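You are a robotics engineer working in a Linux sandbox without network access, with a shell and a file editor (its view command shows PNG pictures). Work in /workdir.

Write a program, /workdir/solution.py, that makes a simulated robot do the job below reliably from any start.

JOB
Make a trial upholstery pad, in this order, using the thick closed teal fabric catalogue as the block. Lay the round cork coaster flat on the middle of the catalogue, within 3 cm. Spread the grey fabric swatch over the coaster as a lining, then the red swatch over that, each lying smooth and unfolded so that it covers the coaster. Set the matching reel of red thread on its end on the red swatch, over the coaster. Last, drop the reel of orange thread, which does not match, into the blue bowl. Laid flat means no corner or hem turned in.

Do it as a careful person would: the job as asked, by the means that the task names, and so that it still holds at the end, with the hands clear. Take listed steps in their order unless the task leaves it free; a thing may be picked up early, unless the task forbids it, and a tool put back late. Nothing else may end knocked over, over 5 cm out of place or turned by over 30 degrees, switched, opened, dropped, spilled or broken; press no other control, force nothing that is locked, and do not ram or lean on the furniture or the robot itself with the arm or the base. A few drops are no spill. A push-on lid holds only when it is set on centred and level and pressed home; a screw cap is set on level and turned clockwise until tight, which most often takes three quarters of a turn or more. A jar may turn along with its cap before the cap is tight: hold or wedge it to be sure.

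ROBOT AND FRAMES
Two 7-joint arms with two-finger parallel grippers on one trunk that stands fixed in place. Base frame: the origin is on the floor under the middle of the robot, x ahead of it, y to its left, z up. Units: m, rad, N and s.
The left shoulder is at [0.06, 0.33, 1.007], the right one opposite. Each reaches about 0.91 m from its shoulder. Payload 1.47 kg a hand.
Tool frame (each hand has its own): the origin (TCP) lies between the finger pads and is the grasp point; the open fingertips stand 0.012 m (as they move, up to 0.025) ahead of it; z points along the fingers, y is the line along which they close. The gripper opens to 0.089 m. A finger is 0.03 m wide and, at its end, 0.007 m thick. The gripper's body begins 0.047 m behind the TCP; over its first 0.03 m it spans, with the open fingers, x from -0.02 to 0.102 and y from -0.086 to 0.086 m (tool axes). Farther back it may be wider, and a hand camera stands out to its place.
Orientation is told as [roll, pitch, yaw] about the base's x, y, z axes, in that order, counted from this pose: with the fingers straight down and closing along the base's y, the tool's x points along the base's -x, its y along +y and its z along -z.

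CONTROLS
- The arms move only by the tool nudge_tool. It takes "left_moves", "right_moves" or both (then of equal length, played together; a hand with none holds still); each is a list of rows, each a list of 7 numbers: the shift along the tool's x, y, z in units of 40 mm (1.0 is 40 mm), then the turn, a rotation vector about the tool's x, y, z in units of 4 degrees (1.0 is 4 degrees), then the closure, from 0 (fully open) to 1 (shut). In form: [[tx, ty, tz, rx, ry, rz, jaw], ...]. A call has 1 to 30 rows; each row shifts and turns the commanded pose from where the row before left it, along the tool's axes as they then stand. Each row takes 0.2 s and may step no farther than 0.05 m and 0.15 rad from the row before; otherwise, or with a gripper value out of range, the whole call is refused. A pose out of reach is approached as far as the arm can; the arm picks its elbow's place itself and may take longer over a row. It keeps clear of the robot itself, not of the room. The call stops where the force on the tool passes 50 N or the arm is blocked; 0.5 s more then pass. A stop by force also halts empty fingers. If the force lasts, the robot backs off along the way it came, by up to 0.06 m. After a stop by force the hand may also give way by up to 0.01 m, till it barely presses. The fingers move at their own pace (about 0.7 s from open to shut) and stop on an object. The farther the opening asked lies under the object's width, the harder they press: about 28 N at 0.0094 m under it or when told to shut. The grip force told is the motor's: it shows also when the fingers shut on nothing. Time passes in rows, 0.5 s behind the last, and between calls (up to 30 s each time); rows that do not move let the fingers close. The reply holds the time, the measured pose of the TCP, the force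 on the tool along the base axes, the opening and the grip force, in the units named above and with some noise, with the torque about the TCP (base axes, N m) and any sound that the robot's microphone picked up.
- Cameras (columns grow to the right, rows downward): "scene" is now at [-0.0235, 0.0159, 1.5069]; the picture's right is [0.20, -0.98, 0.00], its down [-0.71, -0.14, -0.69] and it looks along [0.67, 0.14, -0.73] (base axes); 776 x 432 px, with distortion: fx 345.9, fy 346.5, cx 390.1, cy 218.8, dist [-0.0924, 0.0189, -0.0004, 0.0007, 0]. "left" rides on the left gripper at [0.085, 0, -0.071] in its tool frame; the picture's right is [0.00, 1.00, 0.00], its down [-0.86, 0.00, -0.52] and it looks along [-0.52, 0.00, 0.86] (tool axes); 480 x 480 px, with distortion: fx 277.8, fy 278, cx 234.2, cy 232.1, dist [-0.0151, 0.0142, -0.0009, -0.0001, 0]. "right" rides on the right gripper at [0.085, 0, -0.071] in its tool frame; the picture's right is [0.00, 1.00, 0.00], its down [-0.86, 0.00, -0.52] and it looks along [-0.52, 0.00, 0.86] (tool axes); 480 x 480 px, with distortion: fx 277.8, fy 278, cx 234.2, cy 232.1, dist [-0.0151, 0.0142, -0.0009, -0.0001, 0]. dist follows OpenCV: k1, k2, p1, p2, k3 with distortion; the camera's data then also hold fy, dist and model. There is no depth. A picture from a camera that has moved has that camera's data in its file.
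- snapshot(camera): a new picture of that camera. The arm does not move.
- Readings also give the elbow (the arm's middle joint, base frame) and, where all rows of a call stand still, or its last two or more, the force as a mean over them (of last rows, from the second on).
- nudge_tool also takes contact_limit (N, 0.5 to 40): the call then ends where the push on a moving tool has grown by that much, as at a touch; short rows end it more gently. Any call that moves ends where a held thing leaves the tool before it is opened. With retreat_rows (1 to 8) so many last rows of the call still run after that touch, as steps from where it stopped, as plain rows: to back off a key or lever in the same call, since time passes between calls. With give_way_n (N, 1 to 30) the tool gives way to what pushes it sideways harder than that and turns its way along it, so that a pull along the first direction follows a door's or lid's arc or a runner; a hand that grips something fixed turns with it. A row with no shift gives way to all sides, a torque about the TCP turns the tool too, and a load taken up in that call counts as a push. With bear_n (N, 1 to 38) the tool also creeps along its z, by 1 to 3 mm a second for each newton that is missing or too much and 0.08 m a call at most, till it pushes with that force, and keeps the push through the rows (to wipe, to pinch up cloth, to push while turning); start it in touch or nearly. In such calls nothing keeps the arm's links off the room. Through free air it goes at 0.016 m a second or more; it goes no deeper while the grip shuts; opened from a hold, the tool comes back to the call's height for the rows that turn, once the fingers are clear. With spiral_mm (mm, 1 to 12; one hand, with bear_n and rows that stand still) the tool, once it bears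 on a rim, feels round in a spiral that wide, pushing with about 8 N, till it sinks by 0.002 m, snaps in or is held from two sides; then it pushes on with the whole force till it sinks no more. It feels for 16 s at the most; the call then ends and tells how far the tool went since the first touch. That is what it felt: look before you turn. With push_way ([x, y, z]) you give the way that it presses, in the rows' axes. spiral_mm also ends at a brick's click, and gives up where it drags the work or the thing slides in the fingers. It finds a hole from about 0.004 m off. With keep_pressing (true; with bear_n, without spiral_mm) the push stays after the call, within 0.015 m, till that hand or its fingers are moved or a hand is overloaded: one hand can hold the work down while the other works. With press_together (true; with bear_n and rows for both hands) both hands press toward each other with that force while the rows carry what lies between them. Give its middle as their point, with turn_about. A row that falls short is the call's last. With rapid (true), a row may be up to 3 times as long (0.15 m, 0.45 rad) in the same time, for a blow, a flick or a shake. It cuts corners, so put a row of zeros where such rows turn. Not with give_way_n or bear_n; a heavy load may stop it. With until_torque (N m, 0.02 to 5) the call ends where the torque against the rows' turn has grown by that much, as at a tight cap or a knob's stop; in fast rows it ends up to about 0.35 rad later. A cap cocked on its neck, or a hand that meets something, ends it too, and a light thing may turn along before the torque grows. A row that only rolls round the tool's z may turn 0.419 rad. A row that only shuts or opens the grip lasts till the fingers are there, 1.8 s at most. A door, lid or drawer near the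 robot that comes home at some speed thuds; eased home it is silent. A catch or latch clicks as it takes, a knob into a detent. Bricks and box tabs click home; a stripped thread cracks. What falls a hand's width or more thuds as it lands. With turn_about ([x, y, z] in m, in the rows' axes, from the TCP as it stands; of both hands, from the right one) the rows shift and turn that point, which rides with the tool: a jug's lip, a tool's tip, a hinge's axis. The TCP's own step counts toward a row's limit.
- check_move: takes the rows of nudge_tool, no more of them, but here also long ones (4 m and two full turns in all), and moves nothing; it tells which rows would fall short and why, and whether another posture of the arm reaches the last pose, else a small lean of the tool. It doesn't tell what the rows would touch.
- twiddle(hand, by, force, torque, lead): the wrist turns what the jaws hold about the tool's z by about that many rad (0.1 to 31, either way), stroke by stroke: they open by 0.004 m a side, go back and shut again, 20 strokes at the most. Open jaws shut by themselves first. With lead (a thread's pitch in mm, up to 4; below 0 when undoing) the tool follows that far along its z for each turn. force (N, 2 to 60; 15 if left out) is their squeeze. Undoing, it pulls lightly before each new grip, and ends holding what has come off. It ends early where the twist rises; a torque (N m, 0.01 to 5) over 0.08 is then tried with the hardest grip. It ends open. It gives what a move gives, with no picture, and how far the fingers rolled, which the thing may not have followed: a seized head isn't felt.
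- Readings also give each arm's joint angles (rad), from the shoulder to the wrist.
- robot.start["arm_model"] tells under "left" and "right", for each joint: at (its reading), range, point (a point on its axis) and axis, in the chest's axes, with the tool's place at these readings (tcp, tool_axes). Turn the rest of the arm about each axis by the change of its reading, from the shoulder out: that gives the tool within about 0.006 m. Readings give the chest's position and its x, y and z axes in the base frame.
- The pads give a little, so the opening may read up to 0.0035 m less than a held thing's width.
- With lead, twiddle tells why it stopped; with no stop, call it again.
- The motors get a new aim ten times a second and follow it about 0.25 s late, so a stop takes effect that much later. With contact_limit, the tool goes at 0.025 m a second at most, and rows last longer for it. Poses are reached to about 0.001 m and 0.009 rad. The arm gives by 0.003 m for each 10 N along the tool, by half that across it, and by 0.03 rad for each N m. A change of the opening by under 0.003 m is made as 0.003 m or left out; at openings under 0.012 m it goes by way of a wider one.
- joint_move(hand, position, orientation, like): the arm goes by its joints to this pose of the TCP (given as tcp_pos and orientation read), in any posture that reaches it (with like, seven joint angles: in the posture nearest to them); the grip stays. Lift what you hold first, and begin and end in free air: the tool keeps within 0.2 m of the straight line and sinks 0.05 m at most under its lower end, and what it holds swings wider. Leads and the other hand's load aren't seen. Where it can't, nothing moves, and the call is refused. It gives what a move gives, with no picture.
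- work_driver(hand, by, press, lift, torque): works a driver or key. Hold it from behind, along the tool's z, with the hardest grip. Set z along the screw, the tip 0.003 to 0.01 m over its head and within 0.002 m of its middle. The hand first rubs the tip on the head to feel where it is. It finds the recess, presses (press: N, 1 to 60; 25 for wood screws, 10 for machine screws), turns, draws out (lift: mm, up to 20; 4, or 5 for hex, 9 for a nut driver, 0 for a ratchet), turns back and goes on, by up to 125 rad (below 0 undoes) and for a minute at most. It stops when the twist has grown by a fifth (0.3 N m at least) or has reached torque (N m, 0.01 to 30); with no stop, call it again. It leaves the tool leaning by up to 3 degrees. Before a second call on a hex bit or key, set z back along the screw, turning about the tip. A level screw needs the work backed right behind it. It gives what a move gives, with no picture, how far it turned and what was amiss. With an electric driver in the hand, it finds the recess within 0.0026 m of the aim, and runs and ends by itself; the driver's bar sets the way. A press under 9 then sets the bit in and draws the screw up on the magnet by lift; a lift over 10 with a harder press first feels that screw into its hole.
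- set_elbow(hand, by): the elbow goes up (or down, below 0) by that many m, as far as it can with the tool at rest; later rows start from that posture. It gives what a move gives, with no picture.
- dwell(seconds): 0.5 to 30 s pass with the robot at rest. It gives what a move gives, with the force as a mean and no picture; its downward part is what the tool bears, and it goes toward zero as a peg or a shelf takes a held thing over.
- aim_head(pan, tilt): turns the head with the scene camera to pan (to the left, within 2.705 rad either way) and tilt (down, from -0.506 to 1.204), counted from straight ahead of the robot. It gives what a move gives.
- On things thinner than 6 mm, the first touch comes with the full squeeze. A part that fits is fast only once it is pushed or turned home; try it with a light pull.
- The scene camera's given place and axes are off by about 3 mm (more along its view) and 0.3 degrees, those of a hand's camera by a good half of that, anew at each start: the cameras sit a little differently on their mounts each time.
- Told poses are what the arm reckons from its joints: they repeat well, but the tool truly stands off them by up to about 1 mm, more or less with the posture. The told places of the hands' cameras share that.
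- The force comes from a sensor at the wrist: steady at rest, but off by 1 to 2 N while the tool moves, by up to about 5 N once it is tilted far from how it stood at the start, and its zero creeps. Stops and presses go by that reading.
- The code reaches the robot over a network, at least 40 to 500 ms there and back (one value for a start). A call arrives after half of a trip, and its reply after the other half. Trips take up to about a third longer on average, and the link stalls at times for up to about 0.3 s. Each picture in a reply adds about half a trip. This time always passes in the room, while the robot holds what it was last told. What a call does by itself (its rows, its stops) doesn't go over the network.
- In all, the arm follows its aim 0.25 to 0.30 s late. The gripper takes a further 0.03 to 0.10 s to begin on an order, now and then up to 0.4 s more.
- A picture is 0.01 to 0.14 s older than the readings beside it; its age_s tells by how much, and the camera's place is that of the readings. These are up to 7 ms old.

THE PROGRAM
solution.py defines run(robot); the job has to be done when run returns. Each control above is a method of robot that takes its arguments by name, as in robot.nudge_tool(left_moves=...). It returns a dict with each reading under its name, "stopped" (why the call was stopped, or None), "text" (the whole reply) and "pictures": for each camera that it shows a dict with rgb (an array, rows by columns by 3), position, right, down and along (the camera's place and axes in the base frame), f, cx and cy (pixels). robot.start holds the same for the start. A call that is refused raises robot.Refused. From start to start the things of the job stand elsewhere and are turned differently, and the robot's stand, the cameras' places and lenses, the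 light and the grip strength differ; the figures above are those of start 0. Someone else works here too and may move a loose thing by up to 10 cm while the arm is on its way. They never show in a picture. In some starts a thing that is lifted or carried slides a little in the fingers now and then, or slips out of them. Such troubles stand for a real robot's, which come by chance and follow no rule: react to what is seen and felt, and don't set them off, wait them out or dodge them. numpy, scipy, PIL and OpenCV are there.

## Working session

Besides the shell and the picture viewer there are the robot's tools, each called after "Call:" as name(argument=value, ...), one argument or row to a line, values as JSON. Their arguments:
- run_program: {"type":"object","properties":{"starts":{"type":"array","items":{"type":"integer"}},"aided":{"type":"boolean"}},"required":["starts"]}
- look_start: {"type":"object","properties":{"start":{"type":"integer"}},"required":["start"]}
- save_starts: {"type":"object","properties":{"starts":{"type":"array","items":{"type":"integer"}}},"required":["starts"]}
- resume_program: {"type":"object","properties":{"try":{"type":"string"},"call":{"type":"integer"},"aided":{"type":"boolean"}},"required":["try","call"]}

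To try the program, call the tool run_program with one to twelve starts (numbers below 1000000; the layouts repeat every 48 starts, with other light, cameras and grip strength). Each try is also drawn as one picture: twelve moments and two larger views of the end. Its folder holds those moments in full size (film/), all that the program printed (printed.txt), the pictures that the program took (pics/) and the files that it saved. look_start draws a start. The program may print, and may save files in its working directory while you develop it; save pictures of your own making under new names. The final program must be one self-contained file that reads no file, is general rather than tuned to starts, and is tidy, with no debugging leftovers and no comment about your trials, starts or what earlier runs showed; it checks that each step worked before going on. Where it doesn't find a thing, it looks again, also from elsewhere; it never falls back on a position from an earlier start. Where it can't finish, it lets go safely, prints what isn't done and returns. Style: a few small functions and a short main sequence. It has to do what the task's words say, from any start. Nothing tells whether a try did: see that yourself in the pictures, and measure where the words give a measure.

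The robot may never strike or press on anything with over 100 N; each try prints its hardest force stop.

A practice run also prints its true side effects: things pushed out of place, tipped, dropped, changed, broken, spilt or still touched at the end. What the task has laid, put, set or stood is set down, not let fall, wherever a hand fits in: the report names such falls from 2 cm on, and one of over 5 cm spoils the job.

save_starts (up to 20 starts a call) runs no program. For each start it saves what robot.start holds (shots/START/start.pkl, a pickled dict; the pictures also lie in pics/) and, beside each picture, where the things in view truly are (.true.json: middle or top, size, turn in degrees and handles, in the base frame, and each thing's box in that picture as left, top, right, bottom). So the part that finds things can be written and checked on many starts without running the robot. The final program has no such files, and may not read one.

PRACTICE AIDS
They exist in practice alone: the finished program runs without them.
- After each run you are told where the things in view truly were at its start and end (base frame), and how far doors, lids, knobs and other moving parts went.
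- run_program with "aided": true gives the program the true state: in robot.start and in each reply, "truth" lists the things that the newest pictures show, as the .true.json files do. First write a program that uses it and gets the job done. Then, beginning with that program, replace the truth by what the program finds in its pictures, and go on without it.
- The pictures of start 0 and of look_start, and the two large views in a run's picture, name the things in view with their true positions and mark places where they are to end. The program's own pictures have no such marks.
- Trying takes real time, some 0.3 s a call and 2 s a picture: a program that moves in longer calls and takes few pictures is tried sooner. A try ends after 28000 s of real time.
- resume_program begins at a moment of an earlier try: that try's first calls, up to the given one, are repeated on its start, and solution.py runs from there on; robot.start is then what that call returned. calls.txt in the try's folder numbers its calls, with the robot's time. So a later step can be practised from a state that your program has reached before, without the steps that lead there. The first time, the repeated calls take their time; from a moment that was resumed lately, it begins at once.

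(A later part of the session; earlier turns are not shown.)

Call:
run_program(
  starts=[228,229,230,231,232,233,234,235,236,237,238,239],
)

```text
start 228: the program ran to its end; ended at 350 s after 164 calls; force stops 0; side effects: none; picture: runs/074_start228/film.png
truly, at the start (base frame, m): coaster middle [0.457, 0.42, 0.753], turned 0.0 degrees; fabric catalogue middle [0.467, 0.145, 0.764], turned 102.0 degrees; fabric swatch middle [0.746, 0.139, 0.751], its own corners [[0.679, 0.203, 0.751], [0.683, 0.074, 0.751], [0.812, 0.076, 0.751], [0.808, 0.205, 0.751]], 100% lying open; coaster top [0.457, 0.42, 0.756], turned 0.0 degrees; fabric swatch middle [0.746, -0.021, 0.751], its own corners [[0.684, 0.047, 0.752], [0.678, -0.082, 0.751], [0.807, -0.089, 0.751], [0.813, 0.04, 0.751]], 100% lying open; thread spool middle [0.624, -0.071, 0.771], turned 162.0 degrees; thread spool middle [0.574, -0.127, 0.771], turned -162.0 degrees; slop bowl middle [0.513, -0.284, 0.793], turned -114.0 degrees; fabric catalogue cover middle [0.464, 0.144, 0.776], turned to -0.0 degrees (shut 0.0, open 178.0); fabric swatch middle [0.746, 0.299, 0.751], its own corners [[0.686, 0.37, 0.751], [0.676, 0.24, 0.751], [0.805, 0.229, 0.751], [0.815, 0.358, 0.752]], 100% lying open; spare sofa leg middle [0.75, -0.21, 0.879], turned -86.0 degrees
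truly, at the end (base frame, m): fabric catalogue middle [0.467, 0.145, 0.764], turned 102.0 degrees; fabric swatch middle [0.477, 0.141, 0.783], its own corners [[0.39, 0.17, 0.779], [0.451, 0.056, 0.779], [0.561, 0.109, 0.779], [0.506, 0.226, 0.779]], 100% lying open; coaster top [0.475, 0.141, 0.784], turned 27.0 degrees; fabric swatch middle [0.472, 0.144, 0.785], its own corners [[0.402, 0.201, 0.779], [0.418, 0.072, 0.779], [0.544, 0.089, 0.779], [0.523, 0.216, 0.779]], 100% lying open; thread spool middle [0.474, 0.141, 0.808], turned -159.0 degrees; thread spool middle [0.512, -0.284, 0.777], turned 176.0 degrees; slop bowl middle [0.513, -0.284, 0.793], turned -114.0 degrees
truly, parts that move: fabric catalogue cover turns from 0 (shut) to 178 (open) degrees: -0 at the start, -0 to -0 on the way, -0 at the end; sewing drawer slides from 0 (shut) to 320 (open) mm: 0 at the start, 0 to 0 on the way, 0 at the end; sticky lint roll turns from 0 (shut) to 360 (open) degrees: -0 at the start, -0 to -0 on the way, -0 at the end; dial turns from 0 (shut) to 355 (open) degrees: 0 at the start, 0 to 0 on the way, 0 at the end; linen drawer slides from 0 (shut) to 320 (open) mm: 0 at the start, 0 to 0 on the way, 0 at the end

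start 229: the program ran to its end; ended at 330 s after 183 calls; force stops 0; side effects: none; picture: runs/074_start229/film.png
truly, at the start (base frame, m): coaster middle [0.626, 0.381, 0.753], turned 128.0 degrees; fabric catalogue middle [0.562, 0.062, 0.764], turned 74.0 degrees; fabric swatch middle [0.796, 0.089, 0.751], its own corners [[0.729, 0.153, 0.751], [0.733, 0.024, 0.751], [0.862, 0.026, 0.751], [0.858, 0.155, 0.751]], 100% lying open; coaster top [0.626, 0.381, 0.756], turned 128.0 degrees; fabric swatch middle [0.796, -0.071, 0.751], its own corners [[0.734, -0.003, 0.752], [0.728, -0.132, 0.751], [0.857, -0.139, 0.751], [0.863, -0.01, 0.751]], 100% lying open; thread spool middle [0.702, -0.259, 0.771], turned 39.0 degrees; thread spool middle [0.453, -0.156, 0.771], turned 18.0 degrees; slop bowl middle [0.599, -0.47, 0.793], turned -110.0 degrees; fabric catalogue cover middle [0.559, 0.063, 0.776], turned to -0.0 degrees (shut 0.0, open 178.0)
truly, at the end (base frame, m): fabric catalogue middle [0.562, 0.062, 0.764], turned 74.0 degrees; fabric swatch middle [0.566, 0.057, 0.783], its own corners [[0.519, 0.137, 0.779], [0.488, 0.011, 0.779], [0.61, -0.022, 0.779], [0.643, 0.103, 0.779]], 100% lying open; coaster top [0.566, 0.06, 0.784], turned 147.0 degrees; fabric swatch middle [0.571, 0.06, 0.785], its own corners [[0.493, 0.011, 0.781], [0.62, -0.014, 0.78], [0.648, 0.107, 0.78], [0.523, 0.137, 0.781]], 100% lying open; thread spool middle [0.566, 0.061, 0.808], turned 65.0 degrees; thread spool middle [0.608, -0.47, 0.777], turned -23.0 degrees; slop bowl middle [0.599, -0.47, 0.793], turned -110.0 degrees
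truly, parts that move: fabric catalogue cover turns from 0 (shut) to 178 (open) degrees: -0 at the start, -0 to -0 on the way, -0 at the end; sewing drawer slides from 0 (shut) to 320 (open) mm: 0 at the start, 0 to 0 on the way, 0 at the end; sticky lint roll turns from 0 (shut) to 360 (open) degrees: -0 at the start, -0 to -0 on the way, -0 at the end; dial turns from 0 (shut) to 355 (open) degrees: 0 at the start, 0 to 0 on the way, 0 at the end; linen drawer slides from 0 (shut) to 320 (open) mm: 0 at the start, 0 to 0 on the way, 0 at the end

start 230: the program ran to its end; ended at 333 s after 176 calls; force stops 0; side effects: none; picture: runs/074_start230/film.png
truly, at the start (base frame, m): coaster middle [0.549, 0.273, 0.753], turned -179.0 degrees; fabric catalogue middle [0.611, -0.1, 0.764], turned -102.0 degrees; fabric swatch middle [0.796, 0.089, 0.751], its own corners [[0.729, 0.153, 0.751], [0.733, 0.024, 0.751], [0.862, 0.026, 0.751], [0.858, 0.155, 0.751]], 100% lying open; coaster top [0.549, 0.273, 0.756], turned -179.0 degrees; fabric swatch middle [0.796, -0.071, 0.751], its own corners [[0.734, -0.003, 0.752], [0.728, -0.132, 0.751], [0.857, -0.139, 0.751], [0.863, -0.01, 0.751]], 100% lying open; thread spool middle [0.455, -0.384, 0.771], turned -57.0 degrees; thread spool middle [0.504, -0.294, 0.771], turned 36.0 degrees; slop bowl middle [0.566, -0.558, 0.793], turned 100.0 degrees; fabric catalogue cover middle [0.614, -0.101, 0.776], turned to -0.0 degrees (shut 0.0, open 178.0); spare sofa leg middle [0.8, -0.26, 0.879], turned -86.0 degrees
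truly, at the end (base frame, m): fabric catalogue middle [0.611, -0.1, 0.764], turned -102.0 degrees; fabric swatch middle [0.617, -0.102, 0.783], its own corners [[0.562, -0.028, 0.779], [0.545, -0.156, 0.779], [0.668, -0.176, 0.779], [0.689, -0.048, 0.779]], 100% lying open; coaster top [0.615, -0.1, 0.784], turned -155.0 degrees; fabric swatch middle [0.619, -0.095, 0.785], its own corners [[0.567, -0.02, 0.781], [0.545, -0.147, 0.781], [0.671, -0.169, 0.781], [0.69, -0.041, 0.78]], 100% lying open; thread spool middle [0.614, -0.099, 0.808], turned -50.0 degrees; thread spool middle [0.576, -0.574, 0.77], turned 100.0 degrees; slop bowl middle [0.566, -0.558, 0.793], turned 100.0 degrees
truly, parts that move: fabric catalogue cover turns from 0 (shut) to 178 (open) degrees: -0 at the start, -0 to -0 on the way, -0 at the end; sewing drawer slides from 0 (shut) to 320 (open) mm: 0 at the start, 0 to 0 on the way, 0 at the end; sticky lint roll turns from 0 (shut) to 360 (open) degrees: -0 at the start, -0 to -0 on the way, -0 at the end; dial turns from 0 (shut) to 355 (open) degrees: 0 at the start, 0 to 0 on the way, 0 at the end; linen drawer slides from 0 (shut) to 320 (open) mm: 0 at the start, 0 to 0 on the way, 0 at the end; iron heat dial turns from 0 (shut) to 270 (open) degrees: 0 at the start, 0 to 0 on the way, 0 at the end

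start 231: the program ran to its end; ended at 290 s after 156 calls; force stops 0; side effects: none; picture: runs/074_start231/film.png
truly, at the start (base frame, m): coaster middle [0.645, 0.312, 0.753], turned -142.0 degrees; fabric catalogue middle [0.529, 0.064, 0.764], turned 105.0 degrees; fabric swatch middle [0.796, 0.089, 0.751], its own corners [[0.729, 0.153, 0.751], [0.733, 0.024, 0.751], [0.862, 0.026, 0.751], [0.858, 0.155, 0.751]], 100% lying open; coaster top [0.645, 0.312, 0.756], turned -142.0 degrees; fabric swatch middle [0.796, -0.071, 0.751], its own corners [[0.734, -0.003, 0.752], [0.728, -0.132, 0.751], [0.857, -0.139, 0.751], [0.863, -0.01, 0.751]], 100% lying open; thread spool middle [0.475, -0.202, 0.771], turned -34.0 degrees; thread spool middle [0.742, -0.161, 0.771], turned 15.0 degrees; slop bowl middle [0.509, -0.41, 0.793], turned 116.0 degrees; fabric catalogue cover middle [0.526, 0.063, 0.776], turned to -0.0 degrees (shut 0.0, open 178.0)
truly, at the end (base frame, m): fabric catalogue middle [0.529, 0.064, 0.764], turned 105.0 degrees; fabric swatch middle [0.528, 0.064, 0.783], its own corners [[0.573, 0.142, 0.779], [0.449, 0.108, 0.779], [0.485, -0.016, 0.779], [0.607, 0.025, 0.779]], 100% lying open; coaster top [0.533, 0.064, 0.784], turned -115.0 degrees; fabric swatch middle [0.529, 0.066, 0.785], its own corners [[0.454, 0.119, 0.781], [0.478, -0.008, 0.78], [0.605, 0.016, 0.78], [0.576, 0.142, 0.78]], 100% lying open; thread spool middle [0.532, 0.066, 0.808], turned -10.0 degrees; thread spool middle [0.523, -0.423, 0.77], turned 89.0 degrees; slop bowl middle [0.509, -0.41, 0.793], turned 116.0 degrees
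truly, parts that move: fabric catalogue cover turns from 0 (shut) to 178 (open) degrees: -0 at the start, -0 to -0 on the way, -0 at the end; sewing drawer slides from 0 (shut) to 320 (open) mm: 0 at the start, 0 to 0 on the way, 0 at the end; sticky lint roll turns from 0 (shut) to 360 (open) degrees: -0 at the start, -0 to -0 on the way, -0 at the end; dial turns from 0 (shut) to 355 (open) degrees: 0 at the start, 0 to 0 on the way, 0 at the end; linen drawer slides from 0 (shut) to 320 (open) mm: 0 at the start, 0 to 0 on the way, 0 at the end

start 232: the program ran to its end; ended at 314 s after 160 calls; force stops 0; side effects: none; picture: runs/074_start232/film.png
truly, at the start (base frame, m): coaster middle [0.584, 0.34, 0.753], turned 86.0 degrees; fabric catalogue middle [0.565, 0.04, 0.764], turned 94.0 degrees; fabric swatch middle [0.846, 0.139, 0.751], its own corners [[0.779, 0.203, 0.751], [0.783, 0.074, 0.751], [0.912, 0.076, 0.751], [0.908, 0.205, 0.751]], 100% lying open; coaster top [0.584, 0.34, 0.756], turned 86.0 degrees; fabric swatch middle [0.846, -0.021, 0.751], its own corners [[0.784, 0.047, 0.752], [0.778, -0.082, 0.751], [0.907, -0.089, 0.751], [0.913, 0.04, 0.751]], 100% lying open; thread spool middle [0.556, -0.334, 0.771], turned 6.0 degrees; thread spool middle [0.507, -0.202, 0.771], turned -49.0 degrees; slop bowl middle [0.6, -0.526, 0.793], turned -93.0 degrees; fabric catalogue cover middle [0.561, 0.04, 0.776], turned to -0.0 degrees (shut 0.0, open 178.0)
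truly, at the end (base frame, m): fabric catalogue middle [0.565, 0.04, 0.764], turned 94.0 degrees; fabric swatch middle [0.566, 0.039, 0.783], its own corners [[0.499, 0.1, 0.779], [0.507, -0.029, 0.779], [0.636, -0.02, 0.779], [0.621, 0.109, 0.779]], 100% lying open; coaster top [0.568, 0.038, 0.784], turned 104.0 degrees; fabric swatch middle [0.573, 0.035, 0.785], its own corners [[0.491, 0.077, 0.78], [0.535, -0.045, 0.779], [0.652, -0.008, 0.779], [0.613, 0.116, 0.78]], 100% lying open; thread spool middle [0.572, 0.04, 0.808], turned 46.0 degrees; thread spool middle [0.602, -0.527, 0.777], turned -83.0 degrees; slop bowl middle [0.6, -0.526, 0.793], turned -93.0 degrees
truly, parts that move: fabric catalogue cover turns from 0 (shut) to 178 (open) degrees: -0 at the start, -0 to -0 on the way, -0 at the end; sewing drawer slides from 0 (shut) to 320 (open) mm: 0 at the start, 0 to 0 on the way, 0 at the end; sticky lint roll turns from 0 (shut) to 360 (open) degrees: -0 at the start, -0 to -0 on the way, -0 at the end; dial turns from 0 (shut) to 355 (open) degrees: 0 at the start, 0 to 0 on the way, 0 at the end; linen drawer slides from 0 (shut) to 320 (open) mm: 0 at the start, 0 to 0 on the way, 0 at the end; iron heat dial turns from 0 (shut) to 270 (open) degrees: 0 at the start, 0 to 0 on the way, 0 at the end

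start 233: the program ran to its end; ended at 301 s after 167 calls; force stops 0; side effects: none; picture: runs/074_start233/film.png
truly, at the start (base frame, m): coaster middle [0.566, 0.283, 0.753], turned 98.0 degrees; fabric catalogue middle [0.544, -0.049, 0.764], turned 95.0 degrees; fabric swatch middle [0.746, 0.039, 0.751], its own corners [[0.679, 0.103, 0.751], [0.683, -0.026, 0.751], [0.812, -0.024, 0.751], [0.808, 0.105, 0.751]], 100% lying open; coaster top [0.566, 0.283, 0.756], turned 98.0 degrees; fabric swatch middle [0.746, -0.121, 0.751], its own corners [[0.684, -0.053, 0.752], [0.678, -0.182, 0.751], [0.807, -0.189, 0.751], [0.813, -0.06, 0.751]], 100% lying open; thread spool middle [0.423, -0.465, 0.771], turned 27.0 degrees; thread spool middle [0.542, -0.268, 0.771], turned -109.0 degrees; slop bowl middle [0.557, -0.474, 0.793], turned 86.0 degrees; fabric catalogue cover middle [0.541, -0.049, 0.776], turned to -0.0 degrees (shut 0.0, open 178.0); spare sofa leg middle [0.75, -0.31, 0.879], turned -86.0 degrees
truly, at the end (base frame, m): coaster middle [0.546, -0.051, 0.781], turned 131.0 degrees; fabric catalogue middle [0.544, -0.049, 0.764], turned 95.0 degrees; fabric swatch middle [0.547, -0.049, 0.783], its own corners [[0.477, 0.011, 0.779], [0.489, -0.117, 0.779], [0.612, -0.11, 0.779], [0.606, 0.02, 0.779]], 100% lying open; coaster top [0.546, -0.051, 0.784], turned 131.0 degrees; fabric swatch middle [0.547, -0.037, 0.785], its own corners [[0.486, 0.03, 0.779], [0.482, -0.099, 0.78], [0.609, -0.104, 0.781], [0.611, 0.025, 0.78]], 100% lying open; thread spool middle [0.547, -0.049, 0.808], turned 47.0 degrees; thread spool middle [0.559, -0.475, 0.777], turned -133.0 degrees; slop bowl middle [0.557, -0.474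, 0.793], turned 86.0 degrees
truly, parts that move: fabric catalogue cover turns from 0 (shut) to 178 (open) degrees: -0 at the start, -0 to -0 on the way, -0 at the end; sewing drawer slides from 0 (shut) to 320 (open) mm: 0 at the start, 0 to 0 on the way, 0 at the end; sticky lint roll turns from 0 (shut) to 360 (open) degrees: -0 at the start, -0 to -0 on the way, -0 at the end; dial turns from 0 (shut) to 355 (open) degrees: 0 at the start, 0 to 0 on the way, 0 at the end; linen drawer slides from 0 (shut) to 320 (open) mm: 0 at the start, 0 to 0 on the way, 0 at the end

start 234: the program ran to its end; ended at 297 s after 159 calls; force stops 0; side effects: none; picture: runs/074_start234/film.png
truly, at the start (base frame, m): coaster middle [0.588, 0.15, 0.753], turned 100.0 degrees; fabric catalogue middle [0.668, -0.096, 0.764], turned 100.0 degrees; fabric swatch middle [0.846, 0.089, 0.751], its own corners [[0.779, 0.153, 0.751], [0.783, 0.024, 0.751], [0.912, 0.026, 0.751], [0.908, 0.155, 0.751]], 100% lying open; coaster top [0.588, 0.15, 0.756], turned 100.0 degrees; fabric swatch middle [0.846, -0.071, 0.751], its own corners [[0.784, -0.003, 0.752], [0.778, -0.132, 0.751], [0.907, -0.139, 0.751], [0.913, -0.01, 0.751]], 100% lying open; thread spool middle [0.507, -0.142, 0.771], turned -145.0 degrees; thread spool middle [0.59, -0.3, 0.771], turned 14.0 degrees; slop bowl middle [0.618, -0.493, 0.793], turned -122.0 degrees; fabric catalogue cover middle [0.665, -0.096, 0.776], turned to -0.0 degrees (shut 0.0, open 178.0)
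truly, at the end (base frame, m): fabric catalogue middle [0.668, -0.096, 0.764], turned 100.0 degrees; fabric swatch middle [0.676, -0.099, 0.783], its own corners [[0.73, -0.026, 0.779], [0.602, -0.048, 0.779], [0.624, -0.174, 0.779], [0.751, -0.146, 0.779]], 100% lying open; coaster top [0.672, -0.1, 0.784], turned 127.0 degrees; fabric swatch middle [0.67, -0.1, 0.785], its own corners [[0.594, -0.049, 0.78], [0.621, -0.176, 0.781], [0.743, -0.152, 0.78], [0.721, -0.026, 0.781]], 100% lying open; thread spool middle [0.669, -0.1, 0.808], turned -132.0 degrees; thread spool middle [0.619, -0.494, 0.777], turned -9.0 degrees; slop bowl middle [0.618, -0.493, 0.793], turned -122.0 degrees
truly, parts that move: fabric catalogue cover turns from 0 (shut) to 178 (open) degrees: -0 at the start, -0 to -0 on the way, -0 at the end; sewing drawer slides from 0 (shut) to 320 (open) mm: 0 at the start, 0 to 0 on the way, 0 at the end; sticky lint roll turns from 0 (shut) to 360 (open) degrees: -0 at the start, -0 to -0 on the way, -0 at the end; dial turns from 0 (shut) to 355 (open) degrees: 0 at the start, 0 to 0 on the way, 0 at the end; linen drawer slides from 0 (shut) to 320 (open) mm: 0 at the start, 0 to 0 on the way, 0 at the end

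start 235: the program ran to its end; ended at 315 s after 161 calls; force stops 0; side effects: none; picture: runs/074_start235/film.png
truly, at the start (base frame, m): coaster middle [0.593, 0.403, 0.753], turned -115.0 degrees; fabric catalogue middle [0.475, 0.008, 0.764], turned 88.0 degrees; fabric swatch middle [0.746, 0.089, 0.751], its own corners [[0.679, 0.153, 0.751], [0.683, 0.024, 0.751], [0.812, 0.026, 0.751], [0.808, 0.155, 0.751]], 100% lying open; coaster top [0.593, 0.403, 0.756], turned -115.0 degrees; fabric swatch middle [0.746, -0.071, 0.751], its own corners [[0.684, -0.003, 0.752], [0.678, -0.132, 0.751], [0.807, -0.139, 0.751], [0.813, -0.01, 0.751]], 100% lying open; thread spool middle [0.54, -0.273, 0.771], turned 9.0 degrees; thread spool middle [0.45, -0.333, 0.771], turned 21.0 degrees; slop bowl middle [0.535, -0.466, 0.793], turned -145.0 degrees; fabric catalogue cover middle [0.471, 0.008, 0.776], turned to -0.0 degrees (shut 0.0, open 178.0); spare sofa leg middle [0.75, -0.26, 0.879], turned -86.0 degrees; spare corner block middle [0.75, -0.26, 0.769], turned -86.0 degrees
truly, at the end (base frame, m): fabric catalogue middle [0.474, 0.008, 0.764], turned 88.0 degrees; fabric swatch middle [0.473, 0.003, 0.783], its own corners [[0.405, 0.066, 0.779], [0.412, -0.063, 0.779], [0.537, -0.06, 0.779], [0.534, 0.07, 0.779]], 100% lying open; coaster top [0.475, 0.005, 0.784], turned -95.0 degrees; fabric swatch middle [0.478, 0.007, 0.785], its own corners [[0.411, 0.069, 0.781], [0.417, -0.06, 0.781], [0.545, -0.054, 0.78], [0.535, 0.075, 0.78]], 100% lying open; thread spool middle [0.474, 0.006, 0.808], turned 49.0 degrees; thread spool middle [0.536, -0.464, 0.777], turned -25.0 degrees; slop bowl middle [0.535, -0.466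, 0.793], turned -145.0 degrees
truly, parts that move: fabric catalogue cover turns from 0 (shut) to 178 (open) degrees: -0 at the start, -0 to -0 on the way, -0 at the end; sewing drawer slides from 0 (shut) to 320 (open) mm: 0 at the start, 0 to 0 on the way, 0 at the end; sticky lint roll turns from 0 (shut) to 360 (open) degrees: -0 at the start, -0 to -0 on the way, -0 at the end; dial turns from 0 (shut) to 355 (open) degrees: 0 at the start, 0 to 0 on the way, 0 at the end; linen drawer slides from 0 (shut) to 320 (open) mm: 0 at the start, 0 to 0 on the way, 0 at the end

start 236: the program ran to its end; ended at 342 s after 161 calls; force stops 0; side effects: none; picture: runs/074_start236/film.png
truly, at the start (base frame, m): coaster middle [0.707, 0.373, 0.753], turned -4.0 degrees; fabric catalogue middle [0.611, 0.087, 0.764], turned 149.0 degrees; fabric swatch middle [0.846, 0.139, 0.751], its own corners [[0.779, 0.203, 0.751], [0.783, 0.074, 0.751], [0.912, 0.076, 0.751], [0.908, 0.205, 0.751]], 100% lying open; coaster top [0.707, 0.373, 0.756], turned -4.0 degrees; fabric swatch middle [0.846, -0.021, 0.751], its own corners [[0.784, 0.047, 0.752], [0.778, -0.082, 0.751], [0.907, -0.089, 0.751], [0.913, 0.04, 0.751]], 100% lying open; thread spool middle [0.645, -0.167, 0.771], turned -38.0 degrees; thread spool middle [0.749, -0.25, 0.771], turned -86.0 degrees; slop bowl middle [0.559, -0.508, 0.793], turned -123.0 degrees
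truly, at the end (base frame, m): fabric catalogue middle [0.611, 0.087, 0.764], turned 149.0 degrees; fabric swatch middle [0.618, 0.077, 0.783], its own corners [[0.588, 0.162, 0.779], [0.533, 0.046, 0.779], [0.65, -0.008, 0.779], [0.699, 0.112, 0.779]], 100% lying open; coaster top [0.615, 0.086, 0.784], turned 21.0 degrees; fabric swatch middle [0.62, 0.082, 0.785], its own corners [[0.533, 0.055, 0.781], [0.648, -0.003, 0.781], [0.707, 0.107, 0.779], [0.594, 0.168, 0.78]], 100% lying open; thread spool middle [0.617, 0.085, 0.808], turned -16.0 degrees; thread spool middle [0.559, -0.509, 0.777], turned -114.0 degrees; slop bowl middle [0.559, -0.508, 0.793], turned -123.0 degrees
truly, parts that move: fabric catalogue cover turns from 0 (shut) to 178 (open) degrees: -0 at the start, -0 to -0 on the way, -0 at the end; sewing drawer slides from 0 (shut) to 320 (open) mm: 0 at the start, 0 to 0 on the way, 0 at the end; sticky lint roll turns from 0 (shut) to 360 (open) degrees: -0 at the start, -0 to -0 on the way, -0 at the end; dial turns from 0 (shut) to 355 (open) degrees: 0 at the start, 0 to 0 on the way, 0 at the end; linen drawer slides from 0 (shut) to 320 (open) mm: 0 at the start, 0 to 0 on the way, 0 at the end; iron heat dial turns from 0 (shut) to 270 (open) degrees: 0 at the start, 0 to 0 on the way, 0 at the end

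start 237: the program ran to its end; ended at 312 s after 164 calls; force stops 0; side effects: none; picture: runs/074_start237/film.png
truly, at the start (base frame, m): coaster middle [0.536, 0.292, 0.753], turned -14.0 degrees; fabric catalogue middle [0.526, -0.057, 0.764], turned -31.0 degrees; fabric swatch middle [0.746, 0.039, 0.751], its own corners [[0.679, 0.103, 0.751], [0.683, -0.026, 0.751], [0.812, -0.024, 0.751], [0.808, 0.105, 0.751]], 100% lying open; coaster top [0.536, 0.292, 0.756], turned -14.0 degrees; fabric swatch middle [0.746, -0.121, 0.751], its own corners [[0.684, -0.053, 0.752], [0.678, -0.182, 0.751], [0.807, -0.189, 0.751], [0.813, -0.06, 0.751]], 100% lying open; thread spool middle [0.525, -0.237, 0.771], turned -43.0 degrees; thread spool middle [0.415, -0.315, 0.771], turned -160.0 degrees; slop bowl middle [0.481, -0.65, 0.793], turned 23.0 degrees; fabric catalogue cover middle [0.528, -0.054, 0.776], turned to -0.0 degrees (shut 0.0, open 178.0); spare sofa leg middle [0.75, -0.31, 0.879], turned -86.0 degrees
truly, at the end (base frame, m): fabric catalogue middle [0.526, -0.057, 0.764], turned -31.0 degrees; fabric swatch middle [0.53, -0.06, 0.783], its own corners [[0.498, 0.026, 0.779], [0.447, -0.092, 0.779], [0.56, -0.145, 0.779], [0.615, -0.028, 0.779]], 100% lying open; coaster top [0.528, -0.058, 0.784], turned 19.0 degrees; fabric swatch middle [0.531, -0.055, 0.785], its own corners [[0.443, -0.081, 0.781], [0.558, -0.139, 0.781], [0.618, -0.031, 0.78], [0.505, 0.032, 0.78]], 100% lying open; thread spool middle [0.527, -0.055, 0.808], turned -23.0 degrees; thread spool middle [0.481, -0.648, 0.777], turned -139.0 degrees; slop bowl middle [0.481, -0.65, 0.793], turned 23.0 degrees
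truly, parts that move: fabric catalogue cover turns from 0 (shut) to 178 (open) degrees: -0 at the start, -0 to -0 on the way, -0 at the end; sewing drawer slides from 0 (shut) to 320 (open) mm: 0 at the start, 0 to 0 on the way, 0 at the end; sticky lint roll turns from 0 (shut) to 360 (open) degrees: -0 at the start, -0 to -0 on the way, -0 at the end; dial turns from 0 (shut) to 355 (open) degrees: 0 at the start, 0 to 0 on the way, 0 at the end; linen drawer slides from 0 (shut) to 320 (open) mm: 0 at the start, 0 to 0 on the way, 0 at the end; iron heat dial turns from 0 (shut) to 270 (open) degrees: 0 at the start, 0 to 0 on the way, 0 at the end

start 238: the program ran to its end; ended at 345 s after 177 calls; force stops 0; side effects: none; picture: runs/074_start238/film.png
truly, at the start (base frame, m): coaster middle [0.646, 0.266, 0.753], turned -22.0 degrees; fabric catalogue middle [0.537, -0.013, 0.764], turned -65.0 degrees; fabric swatch middle [0.796, 0.039, 0.751], its own corners [[0.729, 0.103, 0.751], [0.733, -0.026, 0.751], [0.862, -0.024, 0.751], [0.858, 0.105, 0.751]], 100% lying open; coaster top [0.646, 0.266, 0.756], turned -22.0 degrees; fabric swatch middle [0.796, -0.121, 0.751], its own corners [[0.734, -0.053, 0.752], [0.728, -0.182, 0.751], [0.857, -0.189, 0.751], [0.863, -0.06, 0.751]], 100% lying open; thread spool middle [0.456, -0.237, 0.771], turned -36.0 degrees; thread spool middle [0.697, -0.103, 0.771], turned -146.0 degrees; slop bowl middle [0.558, -0.522, 0.793], turned -120.0 degrees; fabric catalogue cover middle [0.54, -0.011, 0.776], turned to -0.0 degrees (shut 0.0, open 178.0)
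truly, at the end (base frame, m): fabric catalogue middle [0.537, -0.013, 0.764], turned -65.0 degrees; fabric swatch middle [0.535, -0.013, 0.783], its own corners [[0.577, 0.067, 0.779], [0.454, 0.027, 0.779], [0.495, -0.095, 0.779], [0.616, -0.05, 0.779]], 100% lying open; coaster top [0.538, -0.015, 0.784], turned 1.0 degrees; fabric swatch middle [0.53, -0.011, 0.785], its own corners [[0.446, 0.024, 0.779], [0.498, -0.094, 0.781], [0.615, -0.042, 0.781], [0.557, 0.073, 0.779]], 100% lying open; thread spool middle [0.537, -0.013, 0.808], turned -8.0 degrees; thread spool middle [0.561, -0.524, 0.777], turned -177.0 degrees; slop bowl middle [0.558, -0.522, 0.793], turned -120.0 degrees
truly, parts that move: fabric catalogue cover turns from 0 (shut) to 178 (open) degrees: -0 at the start, -0 to -0 on the way, -0 at the end; sewing drawer slides from 0 (shut) to 320 (open) mm: 0 at the start, 0 to 0 on the way, 0 at the end; sticky lint roll turns from 0 (shut) to 360 (open) degrees: -0 at the start, -0 to -0 on the way, -0 at the end; dial turns from 0 (shut) to 355 (open) degrees: 0 at the start, 0 to 0 on the way, 0 at the end; linen drawer slides from 0 (shut) to 320 (open) mm: 0 at the start, 0 to 0 on the way, 0 at the end

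start 239: the program ran to its end; ended at 351 s after 163 calls; force stops 0; side effects: none; picture: runs/074_start239/film.png
truly, at the start (base frame, m): coaster middle [0.487, 0.447, 0.753], turned 94.0 degrees; fabric catalogue middle [0.538, 0.091, 0.764], turned 8.0 degrees; fabric swatch middle [0.746, 0.089, 0.751], its own corners [[0.679, 0.153, 0.751], [0.683, 0.024, 0.751], [0.812, 0.026, 0.751], [0.808, 0.155, 0.751]], 100% lying open; coaster top [0.487, 0.447, 0.756], turned 94.0 degrees; fabric swatch middle [0.746, -0.071, 0.751], its own corners [[0.684, -0.003, 0.752], [0.678, -0.132, 0.751], [0.807, -0.139, 0.751], [0.813, -0.01, 0.751]], 100% lying open; thread spool middle [0.428, -0.16, 0.771], turned 99.0 degrees; thread spool middle [0.622, -0.316, 0.771], turned 77.0 degrees; slop bowl middle [0.472, -0.329, 0.793], turned 45.0 degrees; fabric catalogue cover middle [0.538, 0.095, 0.776], turned to -0.0 degrees (shut 0.0, open 178.0)
truly, at the end (base frame, m): fabric catalogue middle [0.538, 0.091, 0.764], turned 8.0 degrees; fabric swatch middle [0.537, 0.09, 0.783], its own corners [[0.458, 0.137, 0.779], [0.491, 0.012, 0.779], [0.613, 0.041, 0.779], [0.584, 0.167, 0.779]], 100% lying open; coaster top [0.538, 0.092, 0.784], turned 116.0 degrees; fabric swatch middle [0.537, 0.097, 0.785], its own corners [[0.465, 0.152, 0.78], [0.483, 0.024, 0.78], [0.61, 0.043, 0.781], [0.586, 0.17, 0.78]], 100% lying open; thread spool middle [0.535, 0.085, 0.808], turned 101.0 degrees; thread spool middle [0.472, -0.33, 0.777], turned 172.0 degrees; slop bowl middle [0.472, -0.329, 0.793], turned 45.0 degrees
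truly, parts that move: fabric catalogue cover turns from 0 (shut) to 178 (open) degrees: -0 at the start, -0 to -0 on the way, -0 at the end; sewing drawer slides from 0 (shut) to 320 (open) mm: 0 at the start, 0 to 0 on the way, 0 at the end; sticky lint roll turns from 0 (shut) to 360 (open) degrees: -0 at the start, -0 to -0 on the way, -0 at the end; dial turns from 0 (shut) to 355 (open) degrees: 0 at the start, 0 to 0 on the way, 0 at the end
```

```bash
cd /workdir; python3 tools/pads.py 074; cat runs/074_*/printed.txt | head
```

```text
(no output)
```

View /workdir/view/t.jpg

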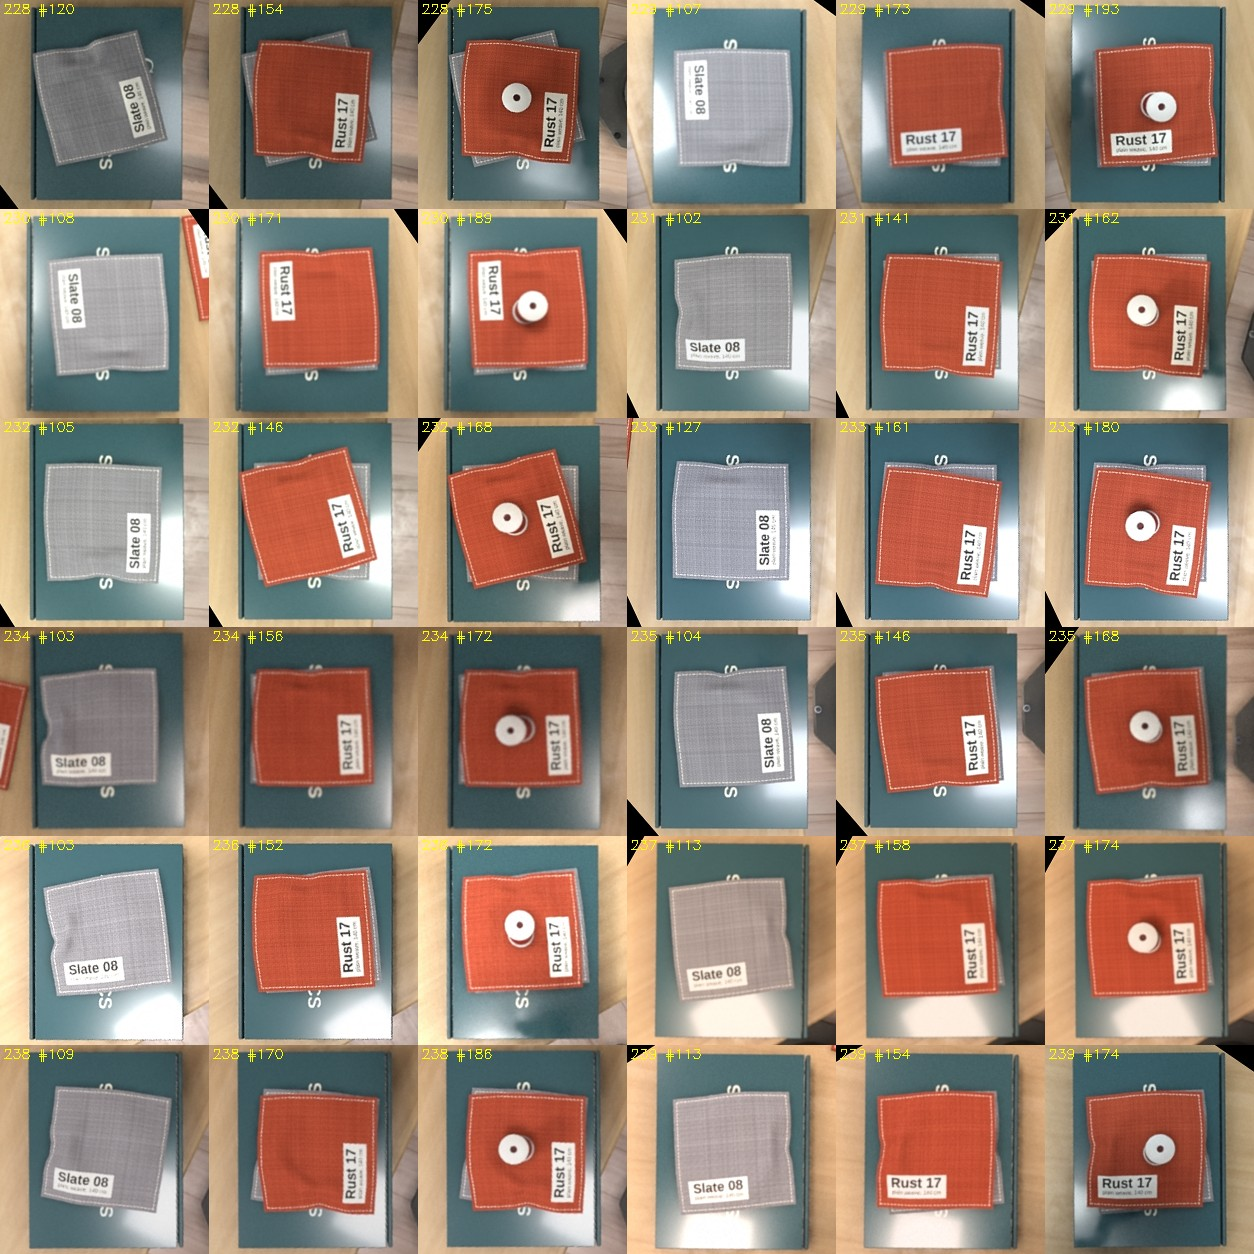

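```bash
cd /workdir; cat src/f_cloth.py; ls runs/074_start233; cat tools/pads.py | head -40
```

```text
# ---------------------------------------------------------------- the swatches

PINCH_OPENING = 0.027
PINCH_OFFSET = 0.04                 # from the swatch's middle towards one hem
PINCH_LEAN = rad(35)
PINCH_FORCE = 8.0
SPRING_BACK = 0.006                 # the opening pleat pushes the swatch back by this much
# The fingertips' way when draping: along the pull from the goal's middle, and above it.
DRAPE = [(-0.1, 0.15), (-0.1, 0.115), (-0.08, 0.09), (-0.04, 0.075), (-0.0125, 0.065),
         (0.014, 0.047), (0.03, 0.023), (0.037, 0.006)]

# A hand at the hem that lies along way from the middle, leaning to one side of that way.
Pinch = namedtuple("Pinch", "arm side middle way")


def pinch_pose(pinch, along=PINCH_OFFSET, above=0.0):
    axes = aim(pinch.way - pinch.side * np.pi / 2, PINCH_LEAN)
    return tips_at(pinch.middle + along * heading(pinch.way) + above * UP, axes, 0.0)


def find_hem(view, thing, near, way):
    """Where a swatch's middle would be, told only by the hem that lies along way from it."""
    half = thing.patches[0]._replace(outline=lambda x, y: np.where(x > 0.015, SQUARE(x, y), np.inf))
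    return view.find(thing._replace(patches=[half], least_score=0.5), near, 0.05, way)


def lies_open(view, thing, swatch):
    """Whether a swatch has its full width and reaches into all four corners of its square."""
    x, y = grid(0.1, 0.001)
    colour, _ = view.plan(view.layer(thing.patches[0].colour), swatch.at + 0.002 * UP, 0.1, 0.001)
    along = np.array([x * np.cos(way) + y * np.sin(way) for way in swatch.turn + QUARTERS])
    cloth = along[:, blur(colour * (along.max(axis=0) < SWATCH / 2), 2) > 0.45]
    return all((cloth[k] + cloth[k - 1] > SWATCH - 0.02).any() and np.ptp(cloth[k]) > SWATCH - 0.009 for k in range(4))


def ease_of_taking(bench, pinch):
    on_book = [CATALOGUE] if pinch.middle[2] > TABLE else []
    return bench.merit(pinch.arm, [pinch_pose(pinch), pinch_pose(pinch, 0.0, 0.15)], PINCH_OPENING, on_book)


def choose_pinches(bench, arms, thing, hems, goal):
    """How to take a swatch by one of its hems, and how to lay it square with the catalogue."""
    def taking(pinch):
        spot = pinch.middle + PINCH_OFFSET * heading(pinch.way)
        on_an_edge = abs(bench.outside(CATALOGUE, spot)) < 0.025
        on_both = thing is GREY and bench.over(RED, spot, 0.02)
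        creased = sum(gap(spot, crease) < 0.03 for crease in bench.creases)
        return ease_of_taking(bench, pinch) - on_an_edge - on_both - 0.12 * creased

    def laying(pinch):
        poses = [pinch_pose(pinch, *DRAPE[i]) for i in (1, -1)]
        free_hem = pinch.middle + np.array([0.12 * heading(pinch.way + rad(k)) for k in (150, 165, 180, 195, 210)])
        brushing = max(0.02 - bench.clearance(free_hem, [CATALOGUE]), 0)
        return bench.merit(pinch.arm, poses, PINCH_OPENING, [CATALOGUE]) - brushing

    plans = []
    for arm, side, hem in product(arms, (1, -1), hems):
        take = Pinch(arm, side, hem.at, hem.turn)
        lay = max((Pinch(arm, side, goal, way) for way in bench.seen[CATALOGUE.name].turn + QUARTERS), key=laying)
        plans.append((taking(take) + laying(lay) + 0.3 * hem.score, take, lay))
    return max(plans, key=lambda plan: plan[0])[1:]


def reach_for_hem(pinch):
    arm, clear = pinch.arm, TABLE + BOOK_H + 0.018 - pinch.middle[2]
    arm.move((*pinch_pose(pinch, above=clear + 0.05), PINCH_OPENING), pinch_pose(pinch, above=clear))
    arm.press_evenly(clear + 0.012, PINCH_FORCE)


def peel_off(pinch):
    """Lift the pleat until the swatch hangs free."""
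    pinch.arm.move(pinch_pose(pinch, -0.01, 0.15), step=0.02)


def pinch_up(pinch):
    arm = pinch.arm
    arm.bear_down(PINCH_FORCE, *[(arm.pos, arm.axes, 0.0)] * 4)
    if arm.width < 0.0014:
        raise Setback("too little cloth was pinched")
    peel_off(pinch)


def drape(pinch):
    """Land the free hem first, trail it until it is straight and lay the swatch over the pinch's middle."""
    pinch.arm.move(pinch_pose(pinch, *DRAPE[0]), step=0.02)
    pinch.arm.move(*[pinch_pose(pinch, *point) for point in DRAPE[1:]], step=0.01)


def drape_over_coaster(bench, thing, pinch):
    """Drape, and peel the swatch off again as long as it lies askew. Returns whether it lies well."""
    arm = pinch.arm
    arm.move(pinch_pose(pinch, *DRAPE[0]), step=0.02)
    correction = bench.glance(CATALOGUE, arm)
    goal = bench.ground(pinch.middle + correction) + SPRING_BACK * heading(pinch.way)
    for tolerance in 0.005, 0.006, 0.008, 0.011:
        pinch = pinch._replace(middle=pinch.middle + correction)
        drape(pinch)
        lying = find_hem(arm.view(unseen=0.5), thing._replace(turns=30), goal, pinch.way + np.pi)
        if lying and lying.score > 0.53 and gap(lying.at, goal) < tolerance:
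            return True
        peel_off(pinch)
        if not lying:
            break
        correction = goal - lying.at
    return False


def release_and_pat(arm):
    """Let the pleat go and press it flat."""
    place = arm.pos
    arm.move(*[(place, arm.axes, opening) for opening in (0.013, 0.02, 0.03, 0.04)])
    arm.shift(0.03 * UP, step=0.02)
    arm.grip(0)
    arm.move((place + 0.009 * UP, arm.axes))
    arm.touch_down(0.03, force=4.0)
    arm.move((arm.pos + 0.02 * UP, arm.axes), (arm.pos + 0.1 * UP, arm.axes, OPEN))


def four_hems(swatch):
    return [swatch._replace(turn=swatch.turn + quarter) for quarter in QUARTERS]


def true_hems(view, thing, swatch):
    """The hems of a swatch that is not flat, without the one opposite the clearest, which may be a fold."""
    hems = [find_hem(view, thing, hem.at, hem.turn) or hem._replace(score=0.0) for hem in four_hems(swatch)]
    clearest = np.argmax([hem.score for hem in hems])
    return [hems[clearest - k] for k in (0, 1, 3)]


def layer_below(thing):
    """The step that comes before spreading this swatch, and what it lays."""
    return (lay_coaster, COASTER) if thing is GREY else (spread, GREY)


def choose_jutting_pinch(bench, arm, thing, swatch):
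    """A pinch that has both fingertips on the swatch where it juts out over the layer below."""
    view, cell = bench.latest_view, 0.002
    x, y = grid(0.11, cell)
    points = swatch.at + np.dstack([x, y, 0 * x])
    cloth = blur(view.plan(view.layer(thing.patches[0].colour), swatch.at, 0.11, cell)[0], 1) > 0.5
    cloth &= bench.outside(thing, points) < 0
    beyond_book = bench.outside(CATALOGUE, points)
    room = np.min([cell * cv2.distanceTransform(np.uint8(cloth), cv2.DIST_L2, 3),
                   bench.outside(layer_below(thing)[1], points), np.maximum(-beyond_book, beyond_book - 0.025)], axis=0)
    plans = []
    for azimuth in AZIMUTHS:
        finger = np.round((PINCH_OPENING / 2 + 0.003) / cell * heading(azimuth + np.pi / 2)[:2]).astype(int)
        fit = np.min([np.roll(room, k * finger, (0, 1)) for k in (-1, 0, 1)], axis=0)
        spot = bench.ground(points.reshape(-1, 3)[fit.argmax()])
        way = bearing(spot - swatch.at)
        pinch = Pinch(arm, wrap(way - azimuth) / (np.pi / 2), spot - PINCH_OFFSET * heading(way), way)
        plans.append((5 * min(fit.max(), 0.015) + ease_of_taking(bench, pinch), pinch))
    return max(plans, key=lambda plan: plan[0])[1]


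def put_back(bench, thing, pinch):
    """Lay the held swatch in its old place, and see that the layer below has stayed."""
    pinch = pinch._replace(middle=bench.first_seen[thing.name].at)
    drape(pinch)
    release_and_pat(pinch.arm)
    bench.expect(thing, pinch.middle)
    bench.creases.append(pinch.middle + PINCH_OFFSET * heading(pinch.way))
    persist(bench, *layer_below(thing))


def spread(bench, thing):
    """Lay a swatch flat over the coaster. One that lies badly there goes back to its old place first."""
    bench.where(thing)
    arm = choose_pinches(bench, bench.arms, thing, four_hems(bench.seen[thing.name]), bench.where(COASTER))[0].arm
    goal = bench.pad(arm)
    handled = thing.name in bench.first_seen
    swatch = bench.locate(thing._replace(least_score=0.3) if handled else thing, arm)
    flat = lies_open(bench.latest_view, thing, swatch)
    centred = bench.over(thing, goal, 0.001 - COASTER_R)
    if flat and centred and bench.latest_view.share("cork", goal, COASTER_R) < 0.02:
        return True
    if bench.over(layer_below(thing)[1], swatch.at, SWATCH / 2):
        take, lay = choose_jutting_pinch(bench, arm, thing, swatch), None
        reach_for_hem(take)
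    else:
        level = flat and abs(bench.outside(CATALOGUE, swatch.at)) > 0.06
        hems = four_hems(swatch) if level else true_hems(bench.latest_view, thing, swatch)
        take, lay = choose_pinches(bench, [arm], thing, hems, goal)
        reach_for_hem(take)
        if level and bench.glance(thing, arm).any():
            raise Setback(f"the {thing.name} has been moved")
    pinch_up(take)
    if lay and drape_over_coaster(bench, thing, lay):
        release_and_pat(arm)
        bench.expect(thing, goal)
    else:
        put_back(bench, thing, take)
    return False
calls.txt
film
film.png
pics
printed.txt
solution.py
"""pads.py RUNPREFIX: top-down crops of the pad (last lining, last red swatch, red reel) and of the bowl from a run's own pictures"""
import sys,json,os; sys.path.insert(0,'/workdir/tools')
from lib import *
import cv2
tiles=[]
for r in runs(*sys.argv[1:]):
    best={}
    for f in sorted(glob.glob(f'/workdir/runs/{r}/pics/*.json')):
        if 'scene' in f or os.path.basename(f).startswith('000'): continue
        p=json.load(open(f)); 
        if not os.path.exists(f[:-5]+'.png'): continue
        p={k:(np.array(v) if isinstance(v,list) else v) for k,v in p.items()}; p['rgb']=cv2.imread(f[:-5]+'.png')[...,::-1]
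        if p['position'][2]<0.98: continue
        v=S.View(p,0.0888); eye=p['position']; d=p['along']*np.cos(0.27)-p['down']*np.sin(0.27)
        spot=eye+d*(0.75-eye[2])/d[2]
        n=int(os.path.basename(f)[:3])
        b=v.find(S.CATALOGUE,spot,0.06)
        if not b: continue
        mid=S.at_height(b.at,0.783)
        g,red,w=v.share('grey',mid,0.045),v.share('red',mid,0.045),v.find(S.RED_END,S.at_height(mid,0.786),0.02)
        kind='reel' if w else 'red' if red>0.5 else 'grey' if g>0.5 else None
        if not kind: continue
        x,y=S.grid(0.115,0.115/104); c,s=np.cos(b.turn),np.sin(b.turn)
        px=v.pixels(mid+np.dstack([-(x*c-y*s),-(x*s+y*c),0*x]))
        im=cv2.remap(np.ascontiguousarray(p['rgb'][...,::-1]),px,None,cv2.INTER_CUBIC)
        cv2.putText(im,f"{r[-3:]} #{n}",(3,13),0,0.45,(0,255,255),1)
        best[kind]=im
    tiles+=[best.get(k,np.zeros((209,209,3),np.uint8)) for k in ('grey','red','reel')]
while len(tiles)%6: tiles.append(np.zeros((209,209,3),np.uint8))
cv2.imwrite('/workdir/view/t.jpg',np.vstack([np.hstack(tiles[i:i+6]) for i in range(0,len(tiles),6)]),[1,90])
```

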